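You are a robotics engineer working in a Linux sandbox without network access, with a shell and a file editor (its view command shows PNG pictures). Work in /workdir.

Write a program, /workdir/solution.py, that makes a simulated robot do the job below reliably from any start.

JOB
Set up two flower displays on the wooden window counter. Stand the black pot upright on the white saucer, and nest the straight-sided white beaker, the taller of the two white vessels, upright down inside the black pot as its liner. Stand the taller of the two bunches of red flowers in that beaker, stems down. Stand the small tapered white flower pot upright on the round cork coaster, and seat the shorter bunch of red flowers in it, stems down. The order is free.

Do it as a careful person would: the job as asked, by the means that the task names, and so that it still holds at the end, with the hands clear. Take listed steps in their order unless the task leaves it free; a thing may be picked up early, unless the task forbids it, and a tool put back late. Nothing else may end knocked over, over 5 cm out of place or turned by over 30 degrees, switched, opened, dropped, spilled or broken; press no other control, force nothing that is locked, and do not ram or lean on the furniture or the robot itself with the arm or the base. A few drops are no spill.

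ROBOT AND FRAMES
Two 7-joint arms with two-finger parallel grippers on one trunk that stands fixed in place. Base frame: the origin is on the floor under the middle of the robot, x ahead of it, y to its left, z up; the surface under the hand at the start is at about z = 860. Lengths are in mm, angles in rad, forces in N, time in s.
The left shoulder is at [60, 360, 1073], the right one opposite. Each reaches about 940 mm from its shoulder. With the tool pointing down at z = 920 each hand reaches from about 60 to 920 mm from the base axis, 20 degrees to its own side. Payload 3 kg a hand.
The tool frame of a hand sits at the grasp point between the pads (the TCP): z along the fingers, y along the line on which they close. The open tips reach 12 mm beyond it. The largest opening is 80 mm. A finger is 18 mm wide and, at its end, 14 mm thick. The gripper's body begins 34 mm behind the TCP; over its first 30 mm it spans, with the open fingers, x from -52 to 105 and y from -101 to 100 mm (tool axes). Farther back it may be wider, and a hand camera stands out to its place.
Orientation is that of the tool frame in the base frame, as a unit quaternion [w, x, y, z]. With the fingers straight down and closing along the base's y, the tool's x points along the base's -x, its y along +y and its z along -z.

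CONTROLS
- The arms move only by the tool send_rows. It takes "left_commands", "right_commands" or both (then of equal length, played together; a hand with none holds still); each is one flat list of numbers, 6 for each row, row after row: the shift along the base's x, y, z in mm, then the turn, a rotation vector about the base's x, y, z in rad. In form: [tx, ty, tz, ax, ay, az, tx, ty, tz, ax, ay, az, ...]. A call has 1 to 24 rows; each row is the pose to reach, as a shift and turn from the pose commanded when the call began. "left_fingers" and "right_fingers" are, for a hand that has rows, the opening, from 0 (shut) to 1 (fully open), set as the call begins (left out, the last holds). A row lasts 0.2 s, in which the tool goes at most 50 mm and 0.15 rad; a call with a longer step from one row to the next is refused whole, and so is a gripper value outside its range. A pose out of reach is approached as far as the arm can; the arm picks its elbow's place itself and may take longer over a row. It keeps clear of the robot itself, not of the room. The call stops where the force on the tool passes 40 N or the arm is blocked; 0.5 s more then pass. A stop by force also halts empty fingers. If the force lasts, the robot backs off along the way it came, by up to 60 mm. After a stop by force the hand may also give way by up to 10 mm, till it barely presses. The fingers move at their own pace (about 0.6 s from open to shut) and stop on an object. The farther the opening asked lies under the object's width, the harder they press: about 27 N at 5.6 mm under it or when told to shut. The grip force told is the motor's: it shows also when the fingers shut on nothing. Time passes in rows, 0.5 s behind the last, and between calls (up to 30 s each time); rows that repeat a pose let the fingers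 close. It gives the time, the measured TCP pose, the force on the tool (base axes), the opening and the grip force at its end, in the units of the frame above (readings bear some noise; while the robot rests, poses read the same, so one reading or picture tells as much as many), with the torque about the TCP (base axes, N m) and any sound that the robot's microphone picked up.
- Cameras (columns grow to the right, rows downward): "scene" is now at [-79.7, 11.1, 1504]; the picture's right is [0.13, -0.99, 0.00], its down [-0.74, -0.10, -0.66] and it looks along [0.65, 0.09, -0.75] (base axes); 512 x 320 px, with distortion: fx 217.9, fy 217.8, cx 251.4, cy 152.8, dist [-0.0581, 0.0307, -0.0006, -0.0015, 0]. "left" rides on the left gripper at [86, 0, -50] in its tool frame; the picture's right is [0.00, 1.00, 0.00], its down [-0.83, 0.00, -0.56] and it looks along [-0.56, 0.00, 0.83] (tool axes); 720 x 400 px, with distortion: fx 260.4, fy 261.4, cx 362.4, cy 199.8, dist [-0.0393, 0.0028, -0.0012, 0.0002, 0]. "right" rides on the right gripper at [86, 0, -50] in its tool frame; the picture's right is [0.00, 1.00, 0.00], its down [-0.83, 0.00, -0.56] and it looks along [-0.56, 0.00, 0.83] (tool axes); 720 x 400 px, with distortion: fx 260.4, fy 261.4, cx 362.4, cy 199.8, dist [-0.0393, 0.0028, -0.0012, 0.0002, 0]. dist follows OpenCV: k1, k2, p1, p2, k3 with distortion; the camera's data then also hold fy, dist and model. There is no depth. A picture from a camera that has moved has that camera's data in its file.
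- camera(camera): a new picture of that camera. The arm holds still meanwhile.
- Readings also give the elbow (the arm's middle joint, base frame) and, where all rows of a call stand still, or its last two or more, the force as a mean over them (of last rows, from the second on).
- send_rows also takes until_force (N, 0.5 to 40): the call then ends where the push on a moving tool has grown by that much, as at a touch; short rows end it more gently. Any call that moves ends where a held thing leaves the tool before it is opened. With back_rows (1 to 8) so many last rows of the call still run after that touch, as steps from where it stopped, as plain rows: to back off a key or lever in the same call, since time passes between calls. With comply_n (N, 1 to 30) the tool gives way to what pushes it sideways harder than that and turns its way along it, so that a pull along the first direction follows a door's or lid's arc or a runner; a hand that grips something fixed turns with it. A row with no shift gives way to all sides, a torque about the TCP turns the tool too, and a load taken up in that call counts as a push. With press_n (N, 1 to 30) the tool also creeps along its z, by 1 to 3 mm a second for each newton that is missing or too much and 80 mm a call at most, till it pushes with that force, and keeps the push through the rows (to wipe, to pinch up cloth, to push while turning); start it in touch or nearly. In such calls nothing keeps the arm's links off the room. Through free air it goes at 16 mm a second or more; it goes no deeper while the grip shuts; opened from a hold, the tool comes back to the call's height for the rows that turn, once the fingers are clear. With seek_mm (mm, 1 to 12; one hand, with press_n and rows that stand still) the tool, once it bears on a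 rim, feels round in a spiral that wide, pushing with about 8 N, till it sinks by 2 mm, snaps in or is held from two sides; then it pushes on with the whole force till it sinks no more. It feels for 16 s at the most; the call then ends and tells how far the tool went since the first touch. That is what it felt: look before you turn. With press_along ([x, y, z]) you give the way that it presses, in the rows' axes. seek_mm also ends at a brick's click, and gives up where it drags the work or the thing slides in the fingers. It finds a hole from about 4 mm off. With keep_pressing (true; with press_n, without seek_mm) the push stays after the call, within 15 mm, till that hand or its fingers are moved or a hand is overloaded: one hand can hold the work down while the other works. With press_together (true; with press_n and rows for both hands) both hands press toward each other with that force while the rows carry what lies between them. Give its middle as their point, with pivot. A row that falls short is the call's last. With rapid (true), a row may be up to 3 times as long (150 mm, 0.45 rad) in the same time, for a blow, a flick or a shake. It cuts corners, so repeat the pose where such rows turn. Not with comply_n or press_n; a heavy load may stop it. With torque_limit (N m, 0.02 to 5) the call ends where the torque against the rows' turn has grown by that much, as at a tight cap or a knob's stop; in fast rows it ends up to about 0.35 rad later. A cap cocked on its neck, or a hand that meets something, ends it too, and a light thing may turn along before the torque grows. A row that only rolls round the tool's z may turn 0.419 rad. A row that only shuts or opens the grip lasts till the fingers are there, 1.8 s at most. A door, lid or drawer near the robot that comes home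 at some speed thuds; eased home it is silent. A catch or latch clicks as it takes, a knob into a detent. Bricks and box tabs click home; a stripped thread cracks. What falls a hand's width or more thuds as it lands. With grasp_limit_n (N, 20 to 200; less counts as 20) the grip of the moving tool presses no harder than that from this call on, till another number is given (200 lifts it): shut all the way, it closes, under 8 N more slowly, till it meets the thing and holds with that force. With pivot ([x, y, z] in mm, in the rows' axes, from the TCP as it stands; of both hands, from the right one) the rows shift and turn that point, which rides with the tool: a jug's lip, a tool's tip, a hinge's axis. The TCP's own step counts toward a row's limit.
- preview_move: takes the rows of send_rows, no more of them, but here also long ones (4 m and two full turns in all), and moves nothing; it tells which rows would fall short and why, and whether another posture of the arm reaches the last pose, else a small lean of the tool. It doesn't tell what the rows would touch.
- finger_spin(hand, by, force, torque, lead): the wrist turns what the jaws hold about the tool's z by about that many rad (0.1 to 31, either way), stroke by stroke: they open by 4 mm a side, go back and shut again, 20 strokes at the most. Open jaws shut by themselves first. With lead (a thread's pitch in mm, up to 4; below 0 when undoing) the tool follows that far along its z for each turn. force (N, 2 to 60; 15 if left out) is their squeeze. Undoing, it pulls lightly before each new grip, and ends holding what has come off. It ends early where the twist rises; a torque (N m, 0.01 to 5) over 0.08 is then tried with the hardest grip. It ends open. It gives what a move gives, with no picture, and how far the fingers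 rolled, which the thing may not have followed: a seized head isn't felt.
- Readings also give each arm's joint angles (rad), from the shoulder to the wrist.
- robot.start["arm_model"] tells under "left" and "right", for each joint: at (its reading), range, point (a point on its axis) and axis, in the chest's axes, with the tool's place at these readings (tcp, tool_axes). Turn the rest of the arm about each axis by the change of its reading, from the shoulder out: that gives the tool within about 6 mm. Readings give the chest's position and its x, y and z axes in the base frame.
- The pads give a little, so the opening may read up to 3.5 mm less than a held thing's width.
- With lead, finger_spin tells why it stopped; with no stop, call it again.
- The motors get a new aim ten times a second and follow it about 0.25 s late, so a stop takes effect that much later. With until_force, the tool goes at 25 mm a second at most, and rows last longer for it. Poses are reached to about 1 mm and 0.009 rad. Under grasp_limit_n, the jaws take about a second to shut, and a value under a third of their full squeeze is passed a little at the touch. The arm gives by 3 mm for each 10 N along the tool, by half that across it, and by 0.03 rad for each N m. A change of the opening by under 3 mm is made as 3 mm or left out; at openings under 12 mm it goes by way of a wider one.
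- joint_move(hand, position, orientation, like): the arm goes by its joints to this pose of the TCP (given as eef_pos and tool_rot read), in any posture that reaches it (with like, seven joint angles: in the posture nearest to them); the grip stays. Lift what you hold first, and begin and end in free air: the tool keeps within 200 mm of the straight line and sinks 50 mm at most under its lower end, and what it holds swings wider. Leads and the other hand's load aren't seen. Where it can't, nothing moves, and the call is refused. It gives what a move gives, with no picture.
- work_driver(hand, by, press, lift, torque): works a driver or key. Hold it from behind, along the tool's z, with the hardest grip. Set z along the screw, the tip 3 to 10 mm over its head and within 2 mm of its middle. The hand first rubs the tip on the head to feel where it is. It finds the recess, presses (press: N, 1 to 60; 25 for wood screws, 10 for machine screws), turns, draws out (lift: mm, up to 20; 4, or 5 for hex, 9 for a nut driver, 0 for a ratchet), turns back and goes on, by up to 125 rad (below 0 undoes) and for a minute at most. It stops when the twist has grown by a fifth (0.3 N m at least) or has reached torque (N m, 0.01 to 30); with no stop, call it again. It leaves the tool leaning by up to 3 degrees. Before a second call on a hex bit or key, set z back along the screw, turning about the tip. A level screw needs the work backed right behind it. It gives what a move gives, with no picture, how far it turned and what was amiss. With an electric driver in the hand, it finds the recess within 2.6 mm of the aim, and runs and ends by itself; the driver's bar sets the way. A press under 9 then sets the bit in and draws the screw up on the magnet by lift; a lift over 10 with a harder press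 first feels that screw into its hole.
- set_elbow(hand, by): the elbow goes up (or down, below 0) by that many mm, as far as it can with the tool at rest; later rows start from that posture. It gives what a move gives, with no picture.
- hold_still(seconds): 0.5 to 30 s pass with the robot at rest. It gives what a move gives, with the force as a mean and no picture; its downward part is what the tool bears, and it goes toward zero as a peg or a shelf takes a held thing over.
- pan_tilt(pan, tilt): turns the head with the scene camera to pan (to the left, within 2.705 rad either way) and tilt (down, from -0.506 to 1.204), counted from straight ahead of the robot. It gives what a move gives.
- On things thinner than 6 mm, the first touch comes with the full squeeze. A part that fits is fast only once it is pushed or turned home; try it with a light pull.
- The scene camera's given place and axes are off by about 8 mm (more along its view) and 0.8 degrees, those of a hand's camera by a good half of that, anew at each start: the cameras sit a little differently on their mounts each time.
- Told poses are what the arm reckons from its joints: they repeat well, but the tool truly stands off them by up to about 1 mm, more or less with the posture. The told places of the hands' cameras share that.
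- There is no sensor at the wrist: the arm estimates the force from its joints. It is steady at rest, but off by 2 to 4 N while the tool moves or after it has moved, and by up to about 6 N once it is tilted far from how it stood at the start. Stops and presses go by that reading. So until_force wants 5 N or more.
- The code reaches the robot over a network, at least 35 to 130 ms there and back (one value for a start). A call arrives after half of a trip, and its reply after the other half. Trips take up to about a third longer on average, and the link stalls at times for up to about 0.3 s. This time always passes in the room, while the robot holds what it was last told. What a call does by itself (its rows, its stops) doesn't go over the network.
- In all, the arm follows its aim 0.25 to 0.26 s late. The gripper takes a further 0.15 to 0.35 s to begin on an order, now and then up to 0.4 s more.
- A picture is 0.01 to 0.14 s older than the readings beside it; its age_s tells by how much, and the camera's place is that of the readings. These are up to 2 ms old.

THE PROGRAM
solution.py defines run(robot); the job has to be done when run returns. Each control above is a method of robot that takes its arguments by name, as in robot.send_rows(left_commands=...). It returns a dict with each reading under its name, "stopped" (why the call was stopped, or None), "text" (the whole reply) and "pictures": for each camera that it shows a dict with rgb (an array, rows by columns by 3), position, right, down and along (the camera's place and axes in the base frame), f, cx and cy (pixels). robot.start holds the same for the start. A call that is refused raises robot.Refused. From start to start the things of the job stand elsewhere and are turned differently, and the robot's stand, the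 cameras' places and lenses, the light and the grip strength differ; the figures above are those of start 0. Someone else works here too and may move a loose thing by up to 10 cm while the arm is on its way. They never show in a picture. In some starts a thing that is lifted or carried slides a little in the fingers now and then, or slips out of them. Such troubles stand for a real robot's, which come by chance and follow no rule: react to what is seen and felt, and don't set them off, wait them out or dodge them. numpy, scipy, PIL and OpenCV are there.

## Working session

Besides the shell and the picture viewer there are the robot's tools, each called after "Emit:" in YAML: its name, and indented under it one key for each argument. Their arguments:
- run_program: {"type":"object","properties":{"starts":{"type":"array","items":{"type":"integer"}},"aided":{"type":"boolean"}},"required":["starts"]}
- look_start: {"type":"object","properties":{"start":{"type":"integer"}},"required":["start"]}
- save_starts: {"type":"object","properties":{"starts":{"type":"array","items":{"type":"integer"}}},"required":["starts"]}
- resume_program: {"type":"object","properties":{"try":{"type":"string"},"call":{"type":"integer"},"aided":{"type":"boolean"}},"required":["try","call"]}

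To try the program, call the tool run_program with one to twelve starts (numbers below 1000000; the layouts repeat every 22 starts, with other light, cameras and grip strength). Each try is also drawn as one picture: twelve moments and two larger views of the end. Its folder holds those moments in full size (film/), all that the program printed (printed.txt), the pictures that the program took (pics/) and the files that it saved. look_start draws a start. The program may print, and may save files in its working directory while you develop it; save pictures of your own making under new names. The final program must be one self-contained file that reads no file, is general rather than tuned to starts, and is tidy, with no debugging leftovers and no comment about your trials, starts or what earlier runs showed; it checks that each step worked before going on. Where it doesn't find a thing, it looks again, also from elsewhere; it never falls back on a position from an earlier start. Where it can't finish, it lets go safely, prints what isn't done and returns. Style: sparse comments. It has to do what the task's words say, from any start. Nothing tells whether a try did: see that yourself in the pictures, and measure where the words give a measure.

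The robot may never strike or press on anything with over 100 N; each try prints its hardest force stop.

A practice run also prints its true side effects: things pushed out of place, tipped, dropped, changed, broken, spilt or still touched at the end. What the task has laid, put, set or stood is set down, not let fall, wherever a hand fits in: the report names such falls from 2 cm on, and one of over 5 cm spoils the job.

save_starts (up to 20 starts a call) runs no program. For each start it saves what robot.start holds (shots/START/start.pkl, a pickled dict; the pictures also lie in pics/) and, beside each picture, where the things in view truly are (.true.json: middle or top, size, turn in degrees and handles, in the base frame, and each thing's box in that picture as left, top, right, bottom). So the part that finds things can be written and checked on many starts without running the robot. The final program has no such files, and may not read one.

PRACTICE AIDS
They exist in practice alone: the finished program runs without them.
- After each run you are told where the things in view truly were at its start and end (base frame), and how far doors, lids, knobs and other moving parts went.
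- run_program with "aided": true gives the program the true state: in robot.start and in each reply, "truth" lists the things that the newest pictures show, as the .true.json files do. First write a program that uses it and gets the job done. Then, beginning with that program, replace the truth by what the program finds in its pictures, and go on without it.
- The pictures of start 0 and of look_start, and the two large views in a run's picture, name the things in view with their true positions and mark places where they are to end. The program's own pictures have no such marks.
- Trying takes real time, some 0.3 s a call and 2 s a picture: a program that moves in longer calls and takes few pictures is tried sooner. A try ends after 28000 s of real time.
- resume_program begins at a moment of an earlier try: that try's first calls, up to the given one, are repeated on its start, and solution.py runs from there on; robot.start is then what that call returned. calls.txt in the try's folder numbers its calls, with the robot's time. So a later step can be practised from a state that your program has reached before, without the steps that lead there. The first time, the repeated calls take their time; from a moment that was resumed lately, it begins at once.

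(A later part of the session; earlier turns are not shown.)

```bash
cd /workdir; cat dev/src/a_geometry.py dev/src/b_plan.py
```

```text
"""Set up two flower displays: black pot, beaker and tall bunch on the saucer; small pot and short bunch on the coaster.

The things are found by fitting their known shapes to the camera pictures. Each one is then carried by
a planned grasp and path, and every stage is checked by the grip readings and by new pictures.
Lengths are in mm, angles in rad.
"""
from dataclasses import dataclass, replace
from itertools import combinations

import cv2
import numpy as np
from scipy.linalg import block_diag
from scipy.spatial import Delaunay
from scipy.spatial.transform import Rotation

TABLE = 860.0
X, Y, Z = np.eye(3)
TURN = 2 * np.pi


class Failed(Exception):
    """A stage didn't work; the job looks again and plans anew."""


def norm(v):
    return np.linalg.norm(v, axis=-1)


def unit(v):
    return v / np.maximum(norm(v), 1e-9)[..., None]


def spin(axis, angle):
    """Rotation matrices about coordinate axis 0, 1 or 2."""
    angle = np.asarray(angle, float)
    i, j = (axis + 1) % 3, (axis + 2) % 3
    rot = np.zeros(angle.shape + (3, 3))
    rot[..., axis, axis] = 1
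    rot[..., i, i] = rot[..., j, j] = np.cos(angle)
    rot[..., j, i] = np.sin(angle)
    rot[..., i, j] = -np.sin(angle)
    return rot


def turned(rot, v):
    return (rot @ np.asarray(v, float)[..., None])[..., 0]


def inverse(rot):
    return np.swapaxes(rot, -1, -2)


def from_rotvec(v):
    return Rotation.from_rotvec(v).as_matrix()


def to_rotvec(rot):
    return Rotation.from_matrix(rot).as_rotvec()


def swing(start, end):
    """The least rotation that takes one unit vector to another."""
    axis = np.cross(start, end)
    return from_rotvec(unit(axis) * np.arctan2(norm(axis), start @ end))


def level(heading):
    return np.stack([np.cos(heading), np.sin(heading), np.zeros_like(heading)], -1)


def grid(x, y, reach, step):
    """Spots on the counter's plane round (x, y)."""
    steps = np.arange(-reach, reach + 1, step)
    return np.stack(np.meshgrid(x + steps, y + steps, TABLE), -1).reshape(-1, 3)


def tool_axes(along, closing):
    return np.stack([np.cross(closing, along), closing, along], -1)


# ---------------------------------------------------------------- the things

class Part:
    """A convex solid of revolution, given as (height, radius) rings and flattened along y by `squash`."""

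    def __init__(self, colour, rings, squash=1.0):
        self.colour, self.squash = colour, squash
        self.fuzz = {"red": 2.5, "green": 1.2, "black": 1.0, "glaze": 1.0}.get(colour, 0.6)
        self.rings = np.array(rings, float)
        steps = np.diff(self.rings, axis=0)
        slopes = np.r_[np.linspace(-np.pi / 2, np.pi / 2, 7), np.arctan2(-steps[:, 1], steps[:, 0])]
        self.normals = np.stack([np.sin(slopes), np.cos(slopes)])
        self.support = (self.rings @ self.normals).max(0)

    def points(self, count, finely=False):
        heights, radii = self.rings.T
        if finely:
            heights = np.linspace(heights[0], heights[-1], int(np.ceil(np.ptp(heights) / 14)) + 1)
            radii = np.interp(heights, *self.rings.T)
        ring = level(np.arange(count) * TURN / count) * [1, self.squash, 1]
        return (radii[:, None, None] * ring + heights[:, None, None] * Z).reshape(-1, 3)

    def distance(self, local):
        radius = np.hypot(local[..., 0], local[..., 1] / self.squash)
        return (np.stack([local[..., 2], radius], -1) @ self.normals - self.support).max(-1)


class Thing:
    """`pos` is the middle of its foot; `seat` is the height at which another thing stands on or in it.

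    Its goal is on the seat of `host`, within `play` (mm to the side, rad of lean).
    """

    def __init__(self, name, parts, seat=0.0, host=None, play=None):
        self.name, self.parts, self.seat, self.host, self.play = name, parts, seat, host, play
        self.height = parts[-1].rings[-1, 0]
        self.radius = max(part.rings[:, 1].max() for part in parts)
        self.round = parts[-1].squash == 1
        self.pos, self.rot = None, np.eye(3)

    @property
    def middle(self):
        return self.pos + self.rot[:, 2] * self.height / 2

    @property
    def lean(self):
        return np.arccos(np.clip(self.rot[2, 2], -1, 1))

    @property
    def goal(self):
        return self.host.pos + self.host.rot[:, 2] * self.host.seat

    @property
    def seated(self):
        if self.pos is None or self.host is None or self.host.pos is None:
            return False
        off = self.pos - self.goal
        return norm(off[:2]) < self.play[0] and abs(off[2]) < 10 and self.lean < self.play[1]

    @property
    def sunk(self):
        return self.seated and self.host.seat + self.height < self.host.height

    @property
    def done(self):
        return self.seated and self.host.done if self.host else self.pos is not None

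    def points(self, count=24):
        return np.concatenate([part.points(count, True) for part in self.parts])

    def distance(self, points):
        gap = norm(points - self.middle) - np.hypot(self.radius, self.height / 2)
        near = gap < 60
        local = (points[near] - self.pos) @ self.rot
        gap[near] = np.min([part.distance(local) for part in self.parts], 0)
        return gap


def make_things():
    """The things, each after its host."""
    saucer = Thing("saucer", [Part("white", [(2, 41), (18.5, 75), (20, 75)])], 6)
    coaster = Thing("coaster", [Part("cork", [(3, 50), (5.5, 50)])], 6)
    small = Thing("small pot", [Part("white", [(0, 20.7), (55.3, 27)])], 5, coaster, (18, 0.12))
    # Its glaze mirrors what is round it; only its mouth looks black.
    black = Thing("black pot", [Part("glaze", [(0, 37.1), (85, 47.6)]), Part("black", [(85, 47.5)])], 5, saucer, (12, 0.12))
    beaker = Thing("beaker", [Part("white", [(0.5, 27.8), (70.5, 29)])], 4, black, (14, 0.14))
    short = Thing("short bunch", [Part("green", [(0, 14.8), (48, 15.5)]),
                                  Part("red", [(50.5, 31), (56, 37.6), (67, 39.3), (78, 36), (89, 26.5), (97, 5)], 0.8)],
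                  host=small, play=(14, 0.35))
    tall = Thing("tall bunch", [Part("green", [(1.3, 16.7), (110, 18)]),
                                Part("red", [(110, 47), (120, 51.5), (132, 50), (148, 41.6), (158, 31), (168, 5)], 0.81)],
                 host=beaker, play=(18, 0.3))
    return [saucer, coaster, small, black, beaker, short, tall]


@dataclass
class Grip:
    """A tool pose in a thing's frame, the way out of it, and the finger openings that go with it."""
    pos: np.ndarray
    rot: np.ndarray
    back: np.ndarray
    cost: float
    width: tuple
    free: float = 80.0
    tight: float = 0.0
    short: float = 0.0  # the hand meets the host's rim this far before the thing is down
    keyed: bool = False  # it has to follow the thing's turn about its own axis

    def frame(self, now, planned):
        """The thing's axes as they are now, turned as near to the planned ones as this grip allows."""
        if self.keyed:
            return now @ spin(2, np.pi * (now[:, 0] @ planned[:, 0] < 0))
        return swing(planned[:, 2], now[:, 2]) @ planned


def grips(thing, to_host):
    found = []

    def add(pos, along, closing, *rest, **named):
        found.extend(Grip(pos, tool_axes(along, sign * closing), *rest, **named) for sign in (1, -1))

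    for heading in np.arange(24) * TURN / 24:
        out, side = level(heading), level(heading + np.pi / 2)

        def leaning(*leans):
            return [(lean, out * np.sin(lean) - Z * np.cos(lean)) for lean in leans]

        if thing.name == "black pot":
            # Pinch the wall, with the pads parallel to its slope.
            normal, up = out * 0.991 - Z * 0.13, Z * 0.991 + out * 0.13
            for lean in (0, 0.3, -0.3, 0.55, -0.55, 0.8, -0.8):
                add(47.3 * out + 85 * Z - (18 - 14 * abs(lean)) * up, side * np.sin(lean) - up * np.cos(lean), normal,
                    65 * up, 1.5 * lean ** 2, (1.2, 10), free=28)
        elif thing.name == "beaker":
            # No finger fits between it and the black pot, so the fingers spread inside it.
            for lean, along in leaning(0, 0.25, 0.45, 0.6):
                add((64 + 4 * lean) * Z, along, side, 65 * Z, 4 * lean ** 2, (10, 26), free=6, tight=30)
            for lean, along in leaning(0, 0.4, 0.8, 1.0) if not to_host else ():
                add(50 * Z, along, side, -75 * along, 1.5 * lean ** 2, (50, 63))
        elif thing.name == "small pot":
            for lean, along in leaning(0, 0.3, 0.55, 0.8, 1.0):
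                add(40 * Z, along, side, -75 * along, 1.5 * lean ** 2, (43, 57))
        elif thing.name == "tall bunch":
            # Its head is wider than the jaws: take the stems, with the hand just under the head.
            for stand_off, cost in ((6, 0), (9, 1.5), (12, 3.5)):
                add(82 * Z - stand_off * out, out * 0.993 - Z * 0.12, side, -60 * out, cost + 0.5 * out[0] ** 2,
                    (26, 42), short=12)
        elif thing.name == "short bunch":
            head = thing.parts[1].points(24) - 68 * Z
            width = np.ptp(head @ side)
            for lean, along in leaning(0, 0.25, 0.5, 0.65, 0.8, 0.92) if width < 72 else ():
                stand_off = max(0, (head @ -along).max() - 29.5)
                add(68 * Z - stand_off * along, along, side, -70 * along, 2 * lean ** 2 + 0.35 * (width - 63),
                    (56, 78), keyed=True)
            for lean, along in leaning(1.51) if thing.lean > 0.6 and np.ptp(head @ out) < 68 else ():
                add(38 * Z - 4 * out, along, side, -60 * out, 1, (24, 39), short=24)
    return found


# ---------------------------------------------------------------- the arms

LINKS = np.array([[0, 0, 0], [0, 0, 0], [0, 0, 316], [82.5, 0, 0], [-82.5, 0, 384], [0, 0, 0], [-88, 0, 207]])

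# Balls (x, y, z, radius) that cover the right arm's links, by the joint whose frame carries them.
ARM_BALLS = {
    0: [(0, 0, -150, 85), (0, 0, 0, 105)],
    2: [(0, 0, -200, 70), (0, 0, -110, 65), (20, 0, -40, 65)],
    3: [(0, 45, 0, 62), (0, -45, 0, 62), (-50, 0, 60, 65)],
    4: [(0, 0, -270, 62), (0, 0, -200, 60), (0, 45, -145, 55), (0, 80, -75, 50), (0, 75, 0, 58)],
    5: [(0, 0, 0, 56), (-44, 0, 0, 50), (-88, 0, -42, 50), (-88, 0, 0, 50), (-88, 0, 40, 48)],
}
HAND_BALLS = np.array(
    [(0, 0, -130, 46)] + [(0, y, -136, 27) for y in (-74, -45, 45, 74)]
    + [(0, y, z, 21) for y in np.linspace(-82, 82, 8) for z in (-70, -97)]
    + [(x, y, -45, 11) for x in (-9, 9) for y in np.linspace(-90, 90, 13)]
    + [(-40, y, z, 14) for y in (-8, 8) for z in (-57, -75)]
    + [(92, y, -66, 21) for y in (-6, 6)] + [(40, 0, -88, 12), (62, 0, -78, 12)], float)
ROUGH_HAND = np.array([(0, -60, -75, 52), (0, 60, -75, 52), (0, -30, -10, 32), (0, 30, -10, 32), (80, 0, -68, 38),
                       (0, 0, -125, 55), (0, -70, -130, 35), (0, 70, -130, 35)], float)
FINGER_BALLS = np.array([(0, 7, 4, 10), (0, 9, -5, 10), (0, 15, -15, 10), (0, 19, -27, 12)], float)


def hand_balls(pos, rot, opening=None):
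    """Centres and radii of the hand at these tool poses; without an opening the fingers are left out."""
    balls = HAND_BALLS
    if opening is not None:
        finger = FINGER_BALLS + [0, opening / 2, 0, 0]
        balls = np.concatenate([balls, finger, finger * [1, -1, 1, 1]])
    return pos[..., None, :] + balls[:, :3] @ inverse(rot), balls[:, 3]


def tool_pose(readings, side):
    rot = Rotation.from_quat(np.roll(readings[side + "_tool_rot"], -1)).as_matrix()
    return np.array(readings[side + "_eef_pos"], float), rot


def camera_axes(picture):
    return np.stack([picture["right"], picture["down"], picture["along"]], 1)


class Arm:
    def __init__(self, start, side):
        model = start["arm_model"][side]
        self.side = side
        self.shoulder = np.add(start["chest position"], model["point"][0])
        self.sign = np.where(np.arange(7) % 2, 1, np.sign(model["axis"][0][2]))
        self.low, self.high = np.array(model["range"]).T
        picture, (pos, rot) = start["pictures"][side], tool_pose(start, side)
        self.camera_pos, self.camera_axes = (picture["position"] - pos) @ rot, rot.T @ camera_axes(picture)

    def frames(self, q):
        angles = np.atleast_2d(q) * self.sign
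        pos, rot = np.tile(self.shoulder, (len(angles), 1)), np.eye(3)
        frames = []
        for i in range(7):
            pos = pos + rot @ LINKS[i]
            rot = rot @ spin(1 if i % 2 else 2, angles[:, i])
            frames.append((pos, rot))
        return frames

    def tool(self, q):
        return self.frames(q)[6]

    def link_balls(self, q):
        frames = self.frames(q)
        centres = [frames[i][0][:, None] + np.array(balls)[:, :3] * [1, self.sign[0], 1] @ inverse(frames[i][1])
                   for i, balls in ARM_BALLS.items()]
        return np.concatenate(centres, 1), np.array([b[3] for balls in ARM_BALLS.values() for b in balls], float)

    def rough_balls(self, q):
        (centres, radii), (pos, rot) = self.link_balls(q), self.tool(q)
        hand = pos[:, None] + ROUGH_HAND[:, :3] @ inverse(rot)
        return np.concatenate([centres, hand], 1), np.r_[radii, ROUGH_HAND[:, 3]]

    def balls(self, q, opening):
        links, hand = self.link_balls(q), hand_balls(*self.tool(q), opening)
        return np.concatenate([links[0], hand[0]], 1), np.concatenate([links[1], hand[1]])

    def postures(self, pos, rot):
        """All postures that reach these tool poses, sampled by the last joint: (pose index, joint angles)."""
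        last = np.arange(self.low[6] + 0.15, self.high[6] - 0.15, 0.045) * self.sign[6]
        rot6 = rot[:, None] @ spin(2, -last)
        wrist = turned(inverse(rot6), pos[:, None] - self.shoulder) - LINKS[6]
        upper, fore = LINKS[2] + LINKS[3], LINKS[4]
        bend = (norm(wrist) ** 2 - upper @ upper - fore @ fore) / (2 * norm(upper) * norm(fore))
        index, k = np.nonzero(np.abs(bend) < 0.988)
        t4 = np.arccos(bend[index, k]) + np.arctan2(upper[0], upper[2]) - np.arctan2(fore[0], fore[2])
        v4, v6 = turned(spin(1, -t4), upper) + fore, wrist[index, k]
        sine = -v6[:, 1] / v4[:, 0]
        ok = np.abs(sine) < 1
        index, k, t4, v4, v6, sine = (a[ok] for a in (index, k, t4, v4, v6, sine))
        found = []
        for t5 in (np.arcsin(sine), np.pi - np.arcsin(sine)):
            t6 = np.arctan2(v4[:, 0] * np.cos(t5), v4[:, 2]) - np.arctan2(v6[:, 0], v6[:, 2])
            r = rot6[index, k] @ spin(1, -t6) @ spin(2, -t5) @ spin(1, -t4)
            for s in (1, -1):
                t1, t3 = np.arctan2(s * r[:, 1, 2], s * r[:, 0, 2]), np.arctan2(s * r[:, 2, 1], -s * r[:, 2, 0])
                t2 = s * np.arccos(np.clip(r[:, 2, 2], -1, 1))
                found.append(np.stack([t1, t2, t3, t4, t5, t6, last[k]], 1) * self.sign)
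        q = (np.concatenate(found) - self.low) % TURN + self.low
        ok = (self.slack(q).min(1) > 0.12) & (np.abs(q[:, [0, 2]]).max(1) < 1.9)
        return np.tile(index, 4)[ok], q[ok]

    def slack(self, q):
        return np.minimum(q - self.low, self.high - q)
< truncated lines 346-372 >
... None
            path.append(q)


# ---------------------------------------------------------------- planning

WIDE, TIGHT = 11.0, 6.0
# Clearances on a route, roomy and then scant: arm to things, arm to its bounds, load to things, load to the counter's edge.
ROUTE_GAPS = (24, 5, 30, -20), (12, -25, 16, -150)
TRUNK = np.array([(-110, 0, z, 90) for z in (900, 1050, 1200, 1350, 1500)], float)
PARKED = np.array([0.0, -0.85, 0.0, 2.05, 0.0, 1.9, 0.0])


def joint_line(a, b):
    return np.linspace(a, b, int(np.abs(b - a).max() / 0.035) + 2)


@dataclass
class Plan:
    """One carry: the joint paths down to the grasp, up from it, down to the goal and away from it."""
    thing: Thing
    host: Thing
    arm: Arm
    grip: Grip
    approach: np.ndarray
    lift: np.ndarray
    cost: float
    goal: np.ndarray
    descent: np.ndarray
    retreat: np.ndarray

    @property
    def short(self):
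        return self.grip.short if self.host else 0.0


class Planner:
    def __init__(self, arms, things):
        self.arms, self.things = arms, things
        self.other = dict(zip(arms, arms[::-1]))
        self.outward = level(np.arange(16) * TURN / 16)
        self.fence = np.full(16, -np.inf)
        self.counter = None
        self.margin = TIGHT
        self.avoided = {}
        self.failed_grasps = []
        self.known_plans = {}
        self.random = np.random.default_rng(0)

    def known(self, but=()):
        return [thing for thing in self.things if thing.pos is not None and thing not in but]

    def widen_fence(self, points, beyond):
        """The arms stay within a fence round these points, tight on the side of the window."""
        reach = (np.array(points) @ self.outward.T).max(0) + beyond + 250 * np.maximum(0, self.outward[:, 1] + 0.3)
        reach[self.outward[:, 0] < -0.1] += 200
        self.fence = np.maximum(self.fence, reach)

    def avoid(self, arm, postures):
        """Have the other arm keep clear of the trunk and of this arm in these postures."""
        centres, radii = arm.rough_balls(np.array(postures))
        self.avoided[self.other[arm]] = (np.r_[centres.reshape(-1, 3), TRUNK[:, :3]],
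                                         np.r_[np.tile(radii, len(centres)), TRUNK[:, 3]])

    def leeway(self, arm, q):
        """The clearance of each posture from the fence, the trunk and the other arm."""
        (centres, radii), (spots, sizes) = arm.rough_balls(q), self.avoided[arm]
        apart = (centres ** 2).sum(-1)[..., None] + (spots ** 2).sum(-1) - 2 * centres @ spots.T
        gap = (np.sqrt(np.maximum(apart, 0)) - sizes).min(-1) - 30
        return (np.minimum(gap, (self.fence - centres @ self.outward.T).min(-1)) - radii).min(-1)

    def room(self, centres, radii, skip=()):
        """The least clearance of each set of balls from the counter and the things."""
        gap = np.where(centres[..., 0] < 120, 500, centres[..., 2] - TABLE + 4)
        for thing in self.known(skip):
            gap = np.minimum(gap, thing.distance(centres))
        return (gap - radii).min(-1)

    def hand_room(self, pos, rot, opening, touched=(), skip=()):
        """As `room`, for the hand; its fingers may touch, and its body may come close to, the things `touched`."""
        gap = self.room(*hand_balls(pos, rot, opening), skip=(*touched, *skip))
        centres, radii = hand_balls(pos, rot)
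        for thing in touched:
            gap = np.minimum(gap, np.where((thing.distance(centres) - radii).min(-1) > 0.5, np.inf, 0))
        return gap

    def arm_room(self, arm, q, opening, touched=(), skip=()):
        return np.minimum(self.room(*arm.link_balls(q), skip=skip),
                          self.hand_room(*arm.tool(q), opening, touched, skip))

    def ranked(self, arm, pos, rot, opening, touched=(), skip=(), near=None):
        """The best postures for each of these tool poses, as (cost, pose index, joint angles)."""
        gap = self.hand_room(pos, rot, opening, touched, skip)
        usable = np.flatnonzero(gap > self.margin)
        index, q = arm.postures(pos[usable], rot[usable])
        if not len(q):
            return []
        index = usable[index]
        gap = np.min([gap[index], self.room(*arm.link_balls(q), skip=skip), self.leeway(arm, q)], 0)
        cost = arm.strain(q) + (np.maximum(0, 35 - gap) / 16) ** 2
        if near is not None:
            cost += 0.12 * ((q - near) ** 2).sum(1)
        order = np.argsort(cost)
        order = order[gap[order] > self.margin]
        first = np.unique(2 * index[order] + (q[order, 4] > 0), return_index=True)[1]
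        return [(cost[i], index[i], q[i]) for i in order[np.sort(first)]]

    def clear_move(self, arm, q, shift, opening, touched=(), skip=()):
        path = arm.follow(q, arm.tool(q)[0][0] + shift)
        if path is None or self.leeway(arm, path).min() < 0:
            return None
        return path if self.arm_room(arm, path, opening, touched, skip).min() > self.margin - 1 else None

    def stack(self, point):
        return [thing for thing in self.known() if norm((thing.pos - point)[:2]) < thing.radius * 0.7]

    def set_down(self, arm, thing, grip, goal, near):
        """The best way to stand the held thing at the goal: (cost, goal, descent, retreat), or None."""
        touched = [t for t in self.stack(goal) if t is not thing]
        foot = goal + grip.short * Z * bool(touched)
        rise = max([40] + [t.pos[2] + t.height + 22 - foot[2] for t in touched])
        yaws = spin(2, np.arange(24) * TURN / 24)
        options = self.ranked(arm, foot + yaws @ grip.pos, yaws @ grip.rot, grip.free, touched, [thing], near)
        for cost, i, q in options[:10]:
            up = self.clear_move(arm, q, rise * Z, grip.free, touched, [thing])
            away = None if up is None else self.clear_move(arm, q, yaws[i] @ grip.back, grip.free, touched, [thing])
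            if away is not None:
                return cost, goal, up[::-1], away
        return None

    def carry(self, thing, spot=None):
        """The cheapest plan to take the thing to its host, or to a spot on the counter; None if there is none."""
        under = [t for t in self.stack(thing.pos) if t is not thing]
        if any(t.host is thing and t.seated for t in self.things):
            return None
        host, goal = (thing.host, thing.goal) if spot is None else (None, spot)
        choices = grips(thing, host is not None)
        pos = thing.pos + np.array([g.pos for g in choices]) @ thing.rot.T
        rot = thing.rot @ np.array([g.rot for g in choices])
        picks = []
        for arm in self.arms:
            extra = np.array([g.cost for g in choices])
            for failed_arm, failed_pos, failed_rot in self.failed_grasps:
                extra += 2.5 * (failed_arm is arm) * (norm(pos - failed_pos) < 40) * ((rot * failed_rot).sum((1, 2)) > 2.7)
            for free in {g.free for g in choices}:
                picks += [(cost + extra[i], arm, choices[i], q)
                          for cost, i, q in self.ranked(arm, pos, rot, free, [thing, *under]) if choices[i].free == free]
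        picks.sort(key=lambda pick: pick[0])
        rise = max([45] + [t.pos[2] + t.height + 22 - thing.pos[2] for t in under])
        best = None
        for count, (cost, arm, grip, q) in enumerate(picks[:250]):
            if best and (cost > best.cost - 0.3 or count > 40):
                break
            away = self.clear_move(arm, q, thing.rot @ grip.back, grip.free, [thing, *under])
            lift = None if away is None else self.clear_move(arm, q, rise * Z, grip.free, under, [thing])
            drop = None if lift is None else self.set_down(arm, thing, grip, goal, q)
            if drop and (not best or cost + drop[0] < best.cost):
                best = Plan(thing, host, arm, grip, away[::-1], lift, cost + drop[0], *drop[1:])
        return best

    def free_spots(self, thing):
        """Three roomy spots on the counter that lie well within reach."""
        spots = grid(*self.counter.mean(0), 500, 20)
        spots = spots[Delaunay(self.counter).find_simplex(spots[:, :2]) >= 0]
        gap = np.min([norm((spots - t.middle)[:, :2]) - t.radius - 30 * (t.host is None) for t in self.known([thing])], 0)
        far = np.min([norm((spots - arm.shoulder)[:, :2]) for arm in self.arms], 0)
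        worth = np.minimum(gap, 170) - 0.4 * np.maximum(0, np.abs(far - 620) - 100) - 1e3 * (gap < thing.radius)
        chosen = []
        while len(chosen) < 3 and worth.max() > -500:
            chosen.append(spots[worth.argmax()])
            worth[norm(spots - chosen[-1]) < 100] = -1e3
        return chosen

    def remembered(self, thing, spot):
        key = (thing, self.margin, None if spot is None else tuple(spot), *(tuple(t.pos) for t in self.known()))
        if key not in self.known_plans and len(self.known_plans) < 150:
            self.known_plans[key] = self.carry(thing, spot)
        return self.known_plans.get(key)

    def sequence(self, wanted, aside):
        """Carries that bring the wanted things to their goals; those in `aside` may first stop on the counter."""
        moves = [(thing, None) for thing in wanted if thing.host.done and not thing.done]
        if not moves:
            return []
        for thing, spot in moves + [(thing, spot) for thing in aside for spot in self.free_spots(thing)]:
            plan = self.remembered(thing, spot)
            if plan:
                before = thing.pos, thing.rot
                thing.pos, thing.rot = plan.goal, plan.arm.tool(plan.descent[-1])[1][0] @ plan.grip.rot.T
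                rest = self.sequence(wanted, [t for t in aside if t is not thing])
                thing.pos, thing.rot = before
                if rest is not None:
                    return [plan] + rest
        return None

    def next_carry(self):
        """The first carry of a sequence that finishes the job, else any carry that furthers it, else None."""
        for arm in self.arms:
            self.avoid(arm, [PARKED])
        self.known_plans = {}
        wanted = [thing for thing in self.known() if thing.host and not thing.done]
        for self.margin, count in ((WIDE, 0), (WIDE, 1), (TIGHT, 0), (TIGHT, 1), (TIGHT, 2)):
            placed = {key[0] for key, plan in self.known_plans.items() if plan and plan.host}
            stuck = [thing for thing in wanted if thing not in placed][:1] or wanted
            nearest = sorted(wanted, key=lambda thing: norm(thing.pos - stuck[0].pos))
            for aside in combinations(nearest[:2] if self.margin == WIDE else nearest, count):
                plans = self.sequence(wanted, aside)
                if plans:
                    self.margin = TIGHT
                    return plans[0]
        return next(filter(None, (self.carry(thing) for thing in wanted if thing.host.done)), None)

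    def route(self, arm, start, goal, opening, held, wanted_gaps):
        """Joint waypoints from start to goal along which the arm and the held thing stay clear, or None."""
        ends, end_rots = arm.tool(np.array([start, goal]))
        skip = [held] if held else []
        load = (held.pos + held.points(12) @ held.rot.T - ends[0]) @ end_rots[0] if held else np.zeros((1, 3))
        edge = (self.counter @ self.outward[:, :2].T).max(0) if held else 1e4

        def gaps(q):
            pos, rot = arm.tool(q)
            carried = pos[:, None] + load @ inverse(rot)
            return np.stack([self.arm_room(arm, q, opening, skip=skip), self.leeway(arm, q), self.room(carried, 0.0, skip),
                             (edge - carried.mean(1) @ self.outward.T).min(-1)], -1)

        spare = gaps(np.array([start, goal]))
        spare -= 0.25 * np.abs(spare) + 1

        def free(a, b):
            q = joint_line(a, b)
            need = (spare + 0.15 * norm(arm.tool(q)[0][:, None] - ends)[..., None]).min(1)
            return (gaps(q) > np.minimum(need, wanted_gaps)).all()

        def raised(q, pos):
            paths = [[q]]
            for rise in (45, 100, 170, 250):
                inward = unit((arm.shoulder - pos) * [1, 1, 0]) * rise
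                for shift in (rise * Z, rise * Z + inward / 2, inward):
                    path = arm.follow(q, pos + shift)
                    if path is not None and free(q, path[-1]):
                        paths.append([q, path[-1]])
                        break
            return paths

        def shortened(path):
            if len(path) == 1:
                return []
            reached = next((i for i in range(len(path) - 1, 1, -1) if free(path[0], path[i])), 1)
            return [path[reached]] + shortened(path[reached:])

        if free(start, goal):
            return [goal]
        trees = raised(start, ends[0]), raised(goal, ends[1])
        for i, j in sorted(np.ndindex(*map(len, trees)), key=lambda pair: (max(pair), sum(pair))):
            if free(trees[0][i][-1], trees[1][j][-1]):
                return shortened(trees[0][i] + trees[1][j][::-1])
        for trial in range(1000):
            mine, theirs = trees[trial % 2], trees[1 - trial % 2]
            aim = self.random.dirichlet((1, 1, 0.5)) @ [start, goal, PARKED] + self.random.normal(0, 0.5, 7)
            path = min(mine, key=lambda path: norm(path[-1] - aim))
            q = path[-1] + unit(aim - path[-1]) * self.random.uniform(0.15, 0.9)
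            if arm.slack(q).min() > 0.15 and q[3] > 0.6 and free(path[-1], q):
                mine.append(path + [q])
                other = min(theirs, key=lambda path: norm(path[-1] - q))
                if free(q, other[-1]):
                    whole = mine[-1] + other[::-1]
                    return shortened(whole[::-1] if trial % 2 else whole)
        return None

    def viewpoints(self, arm, point, near, slopes, distances, dislike):
        """Postures from which the hand's camera sees the point, the best first."""
        heading, slope, far, sign = (a.ravel() for a in np.meshgrid(
            np.arange(16) * TURN / 16, slopes, distances, (1, -1), indexing="ij"))
        along = level(heading) * np.cos(slope)[:, None] - Z * np.sin(slope)[:, None]
        right = level(heading + np.pi / 2) * sign[:, None]
        rot = np.stack([right, np.cross(along, right), along], -1) @ arm.camera_axes.T
        eye = point - along * far[:, None]
        pos = eye - rot @ arm.camera_pos
        sight = point - along[:, None] * np.linspace(50, far, 16).T[..., None]
        hiding = [t.distance(sight).min(1) for t in self.known() if norm((t.pos - point)[:2]) > 45]
        extra = (np.maximum(0, 30 - np.min(hiding, 0, initial=100)) / 15) ** 2 + dislike(sight, right)
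        extra += 4 * (slope - slopes[0]) ** 2 + np.abs(far - distances[0]) / 80
        extra += (np.maximum(0, 70 - self.hand_room(pos, rot, 80)) / 15) ** 2
        options = [(cost + extra[i], q) for cost, i, q in self.ranked(arm, pos, rot, 80, near=near)]
        return [q for _, q in sorted(options, key=lambda option: option[0])]
```

```bash
cd /workdir; sed -n 340,374p dev/src/a_geometry.py; cat dev/src/c_vision.py
```

```text
        q = (np.concatenate(found) - self.low) % TURN + self.low
        ok = (self.slack(q).min(1) > 0.12) & (np.abs(q[:, [0, 2]]).max(1) < 1.9)
        return np.tile(index, 4)[ok], q[ok]

    def slack(self, q):
        return np.minimum(q - self.low, self.high - q)

    def strain(self, q):
        near_limit = np.maximum(0, 0.45 - self.slack(q)) ** 2
        stretched = np.maximum(0, 1.0 - q[..., 3]) ** 2
        return q ** 2 @ [0.15, 0, 0.5, 0, 0.08, 0, 0.02] + 6 * near_limit.sum(-1) + 6 * stretched

    def follow(self, q, pos, rot=None):
        """The postures along a straight tool move from q, or None where it leaves the arm's range."""
        p0, r0 = (a[0] for a in self.tool(q))
        twist = np.zeros(3) if rot is None else to_rotvec(rot @ r0.T)
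        count = int(max(norm(pos - p0) / 15, norm(twist) / 0.1)) + 1
        path = [np.array(q, float)]
        for share in np.arange(1, count + 1) / count:
            q, aim, aim_rot = path[-1].copy(), p0 + share * (pos - p0), from_rotvec(share * twist) @ r0
            for _ in range(12):
                frames = self.frames(q)
                p, r = (a[0] for a in frames[6])
                error = np.r_[(aim - p) / 300, to_rotvec(aim_rot @ r.T)]
                if norm(error) < 1e-3:
                    break
                axes = np.array([f[1][0, :, 1 if i % 2 else 2] for i, f in enumerate(frames)]) * self.sign[:, None]
                jac = np.c_[np.cross(axes, p - np.array([f[0][0] for f in frames])) / 300, axes]
                q += jac @ np.linalg.solve(jac.T @ jac + 5e-4 * np.eye(6), error)
            else:
                return None
            if self.slack(q).min() < 0.04 or np.abs(q - path[-1]).max() > 0.45:
                return None
            path.append(q)


# ---------------------------------------------------------------- seeing

COARSE = 3
WORKSPACE = grid(650, 0, 700, 10)
WORKSPACE = WORKSPACE[np.abs(WORKSPACE[:, 0] - 650) < 480]


def ramp(value, zero, one):
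    return np.clip((value - zero) / (one - zero), 0, 1)


def colour_maps(rgb):
    """For each colour: how like it a pixel is, a measure that falls across its edges, and one that may go either way."""
    r, g, b = cv2.split(np.log(cv2.GaussianBlur(rgb.astype(np.float32), (0, 0), 0.7) + 8))
    rg, gb, none = r - g, g - b, 0 * g
    maps = {
        "white": (ramp(rg, 0.36, 0.26) * ramp(gb, 0.3, 0.2) * ramp(g, 4.0, 4.4), (2 * b - 1.5 * r) / 0.3, g / 0.25),
        "cork": (ramp(gb - rg, -0.06, 0.03) * ramp(gb, 0.14, 0.22) * ramp(rg, 0.03, 0.1) * ramp(g, 4.2, 4.6),
                 (gb - rg + 0.3 * g) / 0.15, none),
        "black": (ramp(r, 4.8, 4.3) * ramp(rg, 0.55, 0.35), -r / 0.4, none),
        "glaze": (ramp(rg - gb, 0.5, 0.3), -r / 0.25, none),
        "green": (ramp(gb - rg, 0.08, 0.24) * ramp(rg, 0.4, 0.2), (gb - rg) / 0.25, none),
        "red": (ramp(rg - gb, 0.25, 0.45), (rg - gb) / 0.35, none),
    }
    return {colour: cv2.merge(layers) for colour, layers in maps.items()}


def contrast(inside, outside):
    return np.maximum(inside[..., 1] - outside[..., 1], np.abs(inside[..., 2] - outside[..., 2]))


def sample(image, uv, outside=0):
    flat = uv.reshape(len(uv), -1, 2).astype(np.float32)
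    values = cv2.remap(image, flat, None, cv2.INTER_LINEAR, borderValue=outside)
    return values.reshape(uv.shape[:-1] + image.shape[2:])


class Camera:
    """How a camera truly sits on its mount: a shift and a turn from its given place, in its own axes."""

    def __init__(self, shift, turn):
        self.error = np.zeros(6)
        self.sigma = np.repeat([shift, turn], 3)


class View:
    def __init__(self, camera, picture, robot_balls):
        self.camera, self.picture = camera, picture
        self.given = camera_axes(picture)
        self.maps = colour_maps(picture["rgb"])
        self.aim()
        rows, columns = picture["rgb"].shape[:2]
        self.robot_depth = np.full((rows // COARSE, columns // COARSE), 1e4, np.float32)
        centres, radii = robot_balls
        uv, depth = self.project(centres)
        for i in np.argsort(-depth):
            far = norm(centres[i] - self.eye)
            if depth[i] > 0.4 * far and far > radii[i] + 12:
                size = picture["f"] * radii[i] / depth[i] * np.sqrt(far / depth[i])
                cv2.circle(self.robot_depth, tuple(int(a) for a in uv[i] / COARSE), int(size / COARSE + 1), depth[i], -1)

    def aim(self):
        self.eye = self.picture["position"] + self.given @ self.camera.error[:3]
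        self.axes = self.given @ from_rotvec(self.camera.error[3:])

    def project(self, points):
        p = self.picture
        local = (points - self.eye) @ self.axes
        depth = np.maximum(local[..., 2], 0.3 * norm(local) + 1e-6)
        x, y = local[..., 0] / depth, local[..., 1] / depth
        k1, k2, p1, p2, k3 = p["dist"]
        r2 = np.minimum(x * x + y * y, 3)
        gain = 1 + r2 * (k1 + r2 * (k2 + r2 * k3))
        u = x * gain + 2 * p1 * x * y + p2 * (r2 + 2 * x * x)
        v = y * gain + 2 * p2 * x * y + p1 * (r2 + 2 * y * y)
        return np.stack([p["f"] * u + p["cx"], p["fy"] * v + p["cy"]], -1), local[..., 2]

    def depth_map(self, things):
        """How far off the robot and these things are at each pixel; vessels are open at the top."""
        quads = []
        for thing in things:
            for part in thing.parts:
                uv, depth = self.project(thing.pos + part.points(16, True).reshape(-1, 16, 3) @ thing.rot.T)
                mesh = np.dstack([uv / COARSE, depth])
                beside = np.roll(mesh, 1, 1)
                quads.extend(np.stack([mesh[:-1], beside[:-1], beside[1:], mesh[1:]], 2).reshape(-1, 4, 3))
        image = np.full_like(self.robot_depth, 1e4)
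        for quad in sorted(quads, key=lambda quad: -quad[:, 2].max()):
            if quad[:, 2].min() > 10:
                cv2.fillConvexPoly(image, quad[:, :2].round().astype(np.int32), quad[:, 2].max())
        return cv2.erode(np.minimum(image, self.robot_depth), None)

    def outlines(self, thing, pos, rot, depth_map, count):
        """The outline of each part at each of these poses, as points in space and in the picture."""
        ways = level(np.arange(count) * TURN / count)[:, :2]
        every = np.arange(len(pos))[:, None]
        found, head = [], None
        for part in reversed(thing.parts):
            corners = pos[:, None] + part.points(count * 2 // 3) @ inverse(rot)
            uv, depth = self.project(corners)
            extent = uv @ ways.T
            hull = np.dstack([uv, depth, corners])[every, extent.argmax(1)]
            edges = np.roll(hull, -1, 1) - hull
            lengths = norm(edges[..., :2]) + 1e-9
            ends = lengths.cumsum(1)
            at = ends[:, -1:] * (np.arange(count) + 0.5) / count
            i = (ends[:, None] < at[..., None]).sum(2)
            points = hull[every, i] + edges[every, i] * (1 - (ends[every, i] - at) / lengths[every, i])[..., None]
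            uv, depth = points[..., :2], points[..., 2]
            scale = self.picture["f"] / np.maximum(depth, 20)
            seen = (sample(depth_map, (uv - 1) / COARSE, -1e6) > depth - 3) & (depth > 25)
            if head is None:
                turned_away = (len(part.rings) == 1) & (((self.eye - corners[:, 0]) * rot[:, :, 2]).sum(1) < 0)
                head = extent.max(1) - 1e4 * turned_away[:, None]
                seen &= ~turned_away[:, None]
            else:
                seen &= (uv @ ways.T - head[:, None]).max(2) > 3 * scale
            found.append((part, points[..., 3:], uv, unit(edges[every, i][..., 1::-1]) * [1, -1], scale, seen))
        return found


def likeness(thing, pos, rot, views, depth_maps, slack):
    """How well the thing's outline shows at each pose (0 to 1), and in how many whole views it should show."""
    total, weight = np.zeros(len(pos)), np.zeros(len(pos))
    for view, depth_map in zip(views, depth_maps):
        for part, _, uv, normal, scale, seen in view.outlines(thing, pos, rot, depth_map, 24):
            reach = normal * np.hypot(1.6, np.hypot(slack, part.fuzz) * scale)[..., None]
            inside, outside = sample(view.maps[part.colour], uv - reach), sample(view.maps[part.colour], uv + reach)
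            worth = seen * np.minimum(1, scale / 0.5) / 24 / len(thing.parts)
            total += (worth * inside[..., 0] * np.minimum(contrast(inside, outside), 1)).sum(1)
            weight += worth.sum(1)
    return total / np.maximum(weight, 1e-6), weight


def edge_rows(view, thing, depth_map, reach):
    """Finds the thing's edges near its outline: their offsets and weights, and the slopes by thing and camera."""
    rows = []
    for part, *outline in view.outlines(thing, thing.pos[None], thing.rot[None], depth_map, 60):
        points, uv, normal, scale, seen = (a[0] for a in outline)
        points, uv, normal, scale = points[seen], uv[seen], normal[seen], scale[seen]
        if len(points) < 4:
            continue
        step = max(0.5, 0.3 * part.fuzz * scale.mean())
        span = np.hypot(2.0, np.hypot(reach, 1.5 * part.fuzz) * scale.mean())
        offsets = np.arange(-int(span / step) - 6, int(span / step) + 7) * step
        tangent = normal[:, ::-1] * [1, -1] * max(1, 1.5 * scale.mean())
        lines = uv[:, None] + normal[:, None] * offsets[:, None]
        profile = np.mean([sample(view.maps[part.colour], lines + k * tangent[:, None]) for k in (-1, 0, 1)], 0)
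        fall = contrast(profile[:, 3:-7], profile[:, 7:-3])
        like = profile[:, :-10, 0] * (1 - 0.6 * profile[:, 10:, 0])
        offsets = offsets[5:-5]
        strength = like * np.sqrt(fall) * np.exp(-0.5 * (offsets / span) ** 2)
        near = np.abs(offsets - offsets[strength.argmax(1), None]) < 2.5 * step
        mass = near * fall ** 2 + 1e-12
        offset = (mass * offsets).sum(1) / mass.sum(1)
        weight = ramp(strength.max(1), 0.15, 0.6)

        slope = np.stack([((view.project(points + 0.1 * axis)[0] - view.project(points)[0]) * normal).sum(1) / 0.1
                          for axis in (X, Y, Z)], 1)
        by_thing = np.c_[slope, np.cross(points - thing.pos, slope)]
        by_camera = -np.c_[slope @ view.given, np.cross(points - view.eye, slope) @ view.given]
        noise = np.hypot(0.5, part.fuzz * scale)
        rows.append(np.c_[offset / noise, weight, by_thing / noise[:, None], by_camera / noise[:, None]])
    return np.concatenate(rows) if rows else np.zeros((0, 14))


def fit(freedom, views, world, reaches, cameras=()):
    """Moves things, and the mounts of these cameras, till the outlines lie on the edges in the views.

    `freedom` gives for each thing the covariance of the shift and turn that it may take.
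    """
    unknowns = [*freedom, *cameras]
    slot = {item: slice(6 * i, 6 * i + 6) for i, item in enumerate(unknowns)}
    stiffness = block_diag(*[np.linalg.inv(c) for c in freedom.values()], *[np.diag(c.sigma ** -2) for c in cameras])
    moved = np.concatenate([np.zeros(6)] * len(freedom) + [camera.error for camera in cameras])
    depth_maps = {(view, thing): view.depth_map([t for t in world if t is not thing])
                  for view in views for thing in freedom}
    for reach in reaches:
        found = []
        for (view, thing), depth_map in depth_maps.items():
            rows = edge_rows(view, thing, depth_map, reach)
            slopes = np.zeros((len(rows), len(moved)))
            slopes[:, slot[thing]] = rows[:, 2:8]
            if view.camera in slot:
                slopes[:, slot[view.camera]] = rows[:, 8:]
            found.append(np.c_[rows[:, :2], slopes])
        found = np.concatenate(found)
        offset, weight, slopes = found[:, 0], found[:, 1], found[:, 2:]
        change = np.zeros(len(moved))
        for spread in (reach, reach / 2, 1.5, 1.5):
            pull = slopes.T * 0.2 * weight / (1 + ((offset - slopes @ change) / max(spread, 1.5)) ** 2)
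            change = np.linalg.solve(pull @ slopes + stiffness, pull @ offset - stiffness @ moved)
        moved += change
        for thing in freedom:
            thing.pos = thing.pos + change[slot[thing]][:3]
            thing.rot = from_rotvec(change[slot[thing]][3:]) @ thing.rot
        for camera in cameras:
            camera.error = moved[slot[camera]].copy()
        for view in views:
            view.aim()


def freedom(shifts, turns, axes=np.eye(3), lever=np.zeros(3)):
    """The covariance of a thing's pose that may shift along and turn about these axes, `lever` from their origin."""
    frame = block_diag(axes, axes)
    frame[:3, 3:] = np.cross(axes.T, lever).T
    return frame @ np.diag(np.square([*shifts, *turns])) @ frame.T


def resting_freedom(thing):
    yaw = 1e-3 if thing.round else 0.25
    if thing.lean > 0.6:
        return freedom((15, 15, 1.5), (0.04, 0.04, 0.3))
    if thing.pos[2] < TABLE + 2 or thing.round:
        return freedom((20, 20, 0.05), (1e-3, 1e-3, yaw))
    return freedom((2, 2, 1), (0.1, 0.1, yaw))


def resting_poses(thing, spots, lying):
    """The ways in which the thing could rest on the counter with its main part over these spots, or on its host."""
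    if lying:
        tilts = spin(0, np.linspace(1.15, 1.6, 46))
        low = (thing.points() @ inverse(tilts))[..., 2].min(1)
        best = (tilts[:, 2, 2] * thing.height / 2 - low).argmin()
        rot = spin(2, np.arange(20) * TURN / 20) @ tilts[best]
        offset = -rot[:, :, 2] * [1, 1, 0] * thing.parts[-1].rings[[0, -1], 0].mean() - low[best] * Z
    else:
        rot = spin(2, [0.0] if thing.round else np.arange(4) * TURN / 8)
        offset = np.zeros((len(rot), 3))
    pos, rots = (spots[:, None] + offset).reshape(-1, 3), np.tile(rot, (len(spots), 1, 1))
    if not lying and thing.host and thing.host.pos is not None:
        if not thing.round:
            leans = from_rotvec(np.r_[[0 * Z], 0.17 * level(np.arange(8) * TURN / 8)])
            rot = (leans[:, None] @ rot).reshape(-1, 3, 3)
        pos, rots = np.r_[pos, np.tile(thing.goal, (len(rot), 1))], np.r_[rots, rot]
    return pos, rots


class Eyes:
    CLEAR, FAINT, VISIBLE = 0.62, 0.42, 0.12

    def __init__(self, hands, planner):
        self.hands, self.planner = hands, planner
        self.cameras = {"scene": Camera(6, 0.01), "left": Camera(3, 0.006), "right": Camera(3, 0.006)}
        self.slack = 8.0

    def view(self, name, picture=None):
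        picture = picture or self.hands.call("camera", camera=name)["pictures"][name]
        balls = zip(*(self.hands.balls(arm) for arm in self.planner.arms))
        return View(self.cameras[name], picture, [np.concatenate(both) for both in balls])

    def shows(self, thing, views):
        depth_maps = [view.depth_map(self.planner.known([thing])) for view in views]
        like, weight = likeness(thing, thing.pos[None], thing.rot[None], views, depth_maps, self.slack)
        return like[0], weight[0]

    def settle(self, thing, views):
        """Fits the thing as it would rest and, if that shows badly, as it might hang on something."""
        fit({thing: resting_freedom(thing)}, views, self.planner.known(), (9, 6, 4, 3))
        shown, pose = self.shows(thing, views), (thing.pos, thing.rot)
        if 0.2 < shown[0] < self.CLEAR and thing.host and len(views) > 1:
            fit({thing: freedom((10, 10, 10), (0.3, 0.3, 0.3))}, views, self.planner.known(), (12, 9, 6, 4, 3))
            loose = self.shows(thing, views)
            low = (thing.pos + thing.points() @ thing.rot.T)[:, 2].min()
            if loose[0] > max(self.CLEAR, shown[0] + 0.2) and low > TABLE - 3:
                return loose
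            thing.pos, thing.rot = pose
        return shown

    def search(self, thing, views, spots, may_lie=True):
        """Looks for the thing at these spots and on its host; tells whether it was found."""
        others = self.planner.known([thing])
        depth_maps = [view.depth_map(others) for view in views]
        for other in others:
            if other.host and thing.host:
                spots = spots[norm((spots - other.middle)[:, :2]) > other.radius * 0.8]
        part, best = thing.parts[-1], (self.FAINT, thing.pos, thing.rot)
        for lying in (False, True)[:1 + bool(may_lie and thing.host)]:
            height = thing.radius * 0.8 if lying else part.rings[[0, -1], 0].mean()
            rings = thing.radius * np.array([0.5, 1.6])[:, None, None] * level(np.arange(6) * TURN / 6)
            probes = spots[:, None, None] + height * Z + rings
            colour = np.array([sample(view.maps[part.colour], view.project(probes)[0])[..., 0].mean(2) for view in views])
            blob = (colour[..., 0] * (1.2 - colour[..., 1])).sum(0)
            order = np.argsort(-blob)[:250 if lying else 900]
            pos, rot = resting_poses(thing, spots[order[blob[order] > 0.03]], lying)
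            if not len(pos):
                continue
            like, weight = likeness(thing, pos, rot, views, depth_maps, max(5, self.slack))
            worth = like * weight / (weight + 0.3)
            for _ in range(3):
                i = worth.argmax()
                if worth[i] < 0.2:
                    break
                thing.pos, thing.rot = pos[i], rot[i]
                like, weight = self.settle(thing, views)
                score = like * min(1, weight / 0.3) - 0.06 * lying
                best = max(best, (score, thing.pos, thing.rot), key=lambda found: found[0])
                worth[(norm(pos - pos[i]) < 18) & (rot[:, :, 2] @ rot[i, :, 2] > 0.9)] = 0
        score, thing.pos, thing.rot = best
        return score > self.FAINT

    def locate(self, thing, views):
        """Updates the thing's pose: True if it is seen at or near its place, None if that is hidden, else False."""
        pose = thing.pos, thing.rot
        like, weight = self.settle(thing, views)
        if like > self.CLEAR and weight > self.VISIBLE:
            return True
        thing.pos, thing.rot = pose
        return self.search(thing, views, grid(*thing.middle[:2], 176, 8)) if weight > self.VISIBLE else None

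    def glance(self, views):
        """Follows things that are plainly gone from their places; tells whether there were any."""
        gone = False
        for thing in self.planner.known([self.hands.held]):
            like, weight = self.shows(thing, views)
            if like < 0.2 and weight > 0.5:
                before = thing.middle
                gone |= self.search(thing, views, grid(*before[:2], 176, 8)) and norm(thing.middle - before) > 12
        return gone

    def refit_held(self, views):
        """The held thing can shift and turn only between the pads."""
        thing, (pos, rot) = self.hands.held, self.hands.tool(self.hands.holder)
        free = freedom((4, 1.2, 4), (0.025, 0.1, 0.025), rot, thing.pos - pos)
        fit({thing: free}, views, self.planner.known(), (12, 9, 6, 4, 3, 3))
        self.hands.hold(self.hands.holder, thing)

    def find_all(self, views):
        """Finds the things afresh, and with them the true mounts of the cameras."""
        things = self.planner.things
        for thing in things:
            thing.pos = None
        for thing in sorted(things, key=lambda thing: -thing.radius if thing.round else 1 / thing.radius):
            self.search(thing, views, WORKSPACE, may_lie=False)
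        for _ in range(2 if self.planner.known() else 0):
            known = self.planner.known()
            fit({thing: resting_freedom(thing) for thing in known}, views, known, (14, 9, 6, 4, 3, 3),
                list(self.cameras.values()))
            self.sort_vessels(views)

    def sort_vessels(self, views):
        """Tells the two white vessels apart by which way round their shapes fit better."""
        pair = [thing for thing in self.planner.known() if thing.host and thing.parts[0].colour == "white"]
        if len(pair) == 2:
            tried = []
            for places in ([t.pos for t in pair], [t.pos for t in pair[::-1]]):
                pair[0].pos, pair[1].pos = places
                fit({thing: resting_freedom(thing) for thing in pair}, views, self.planner.known(), (9, 6, 4, 3))
                tried.append((sum(likeness(t, t.pos[None], t.rot[None], views, [v.robot_depth for v in views], 0)[0][0]
                                  for t in pair), [t.pos for t in pair]))
            pair[0].pos, pair[1].pos = max(tried, key=lambda way: way[0])[1]
```

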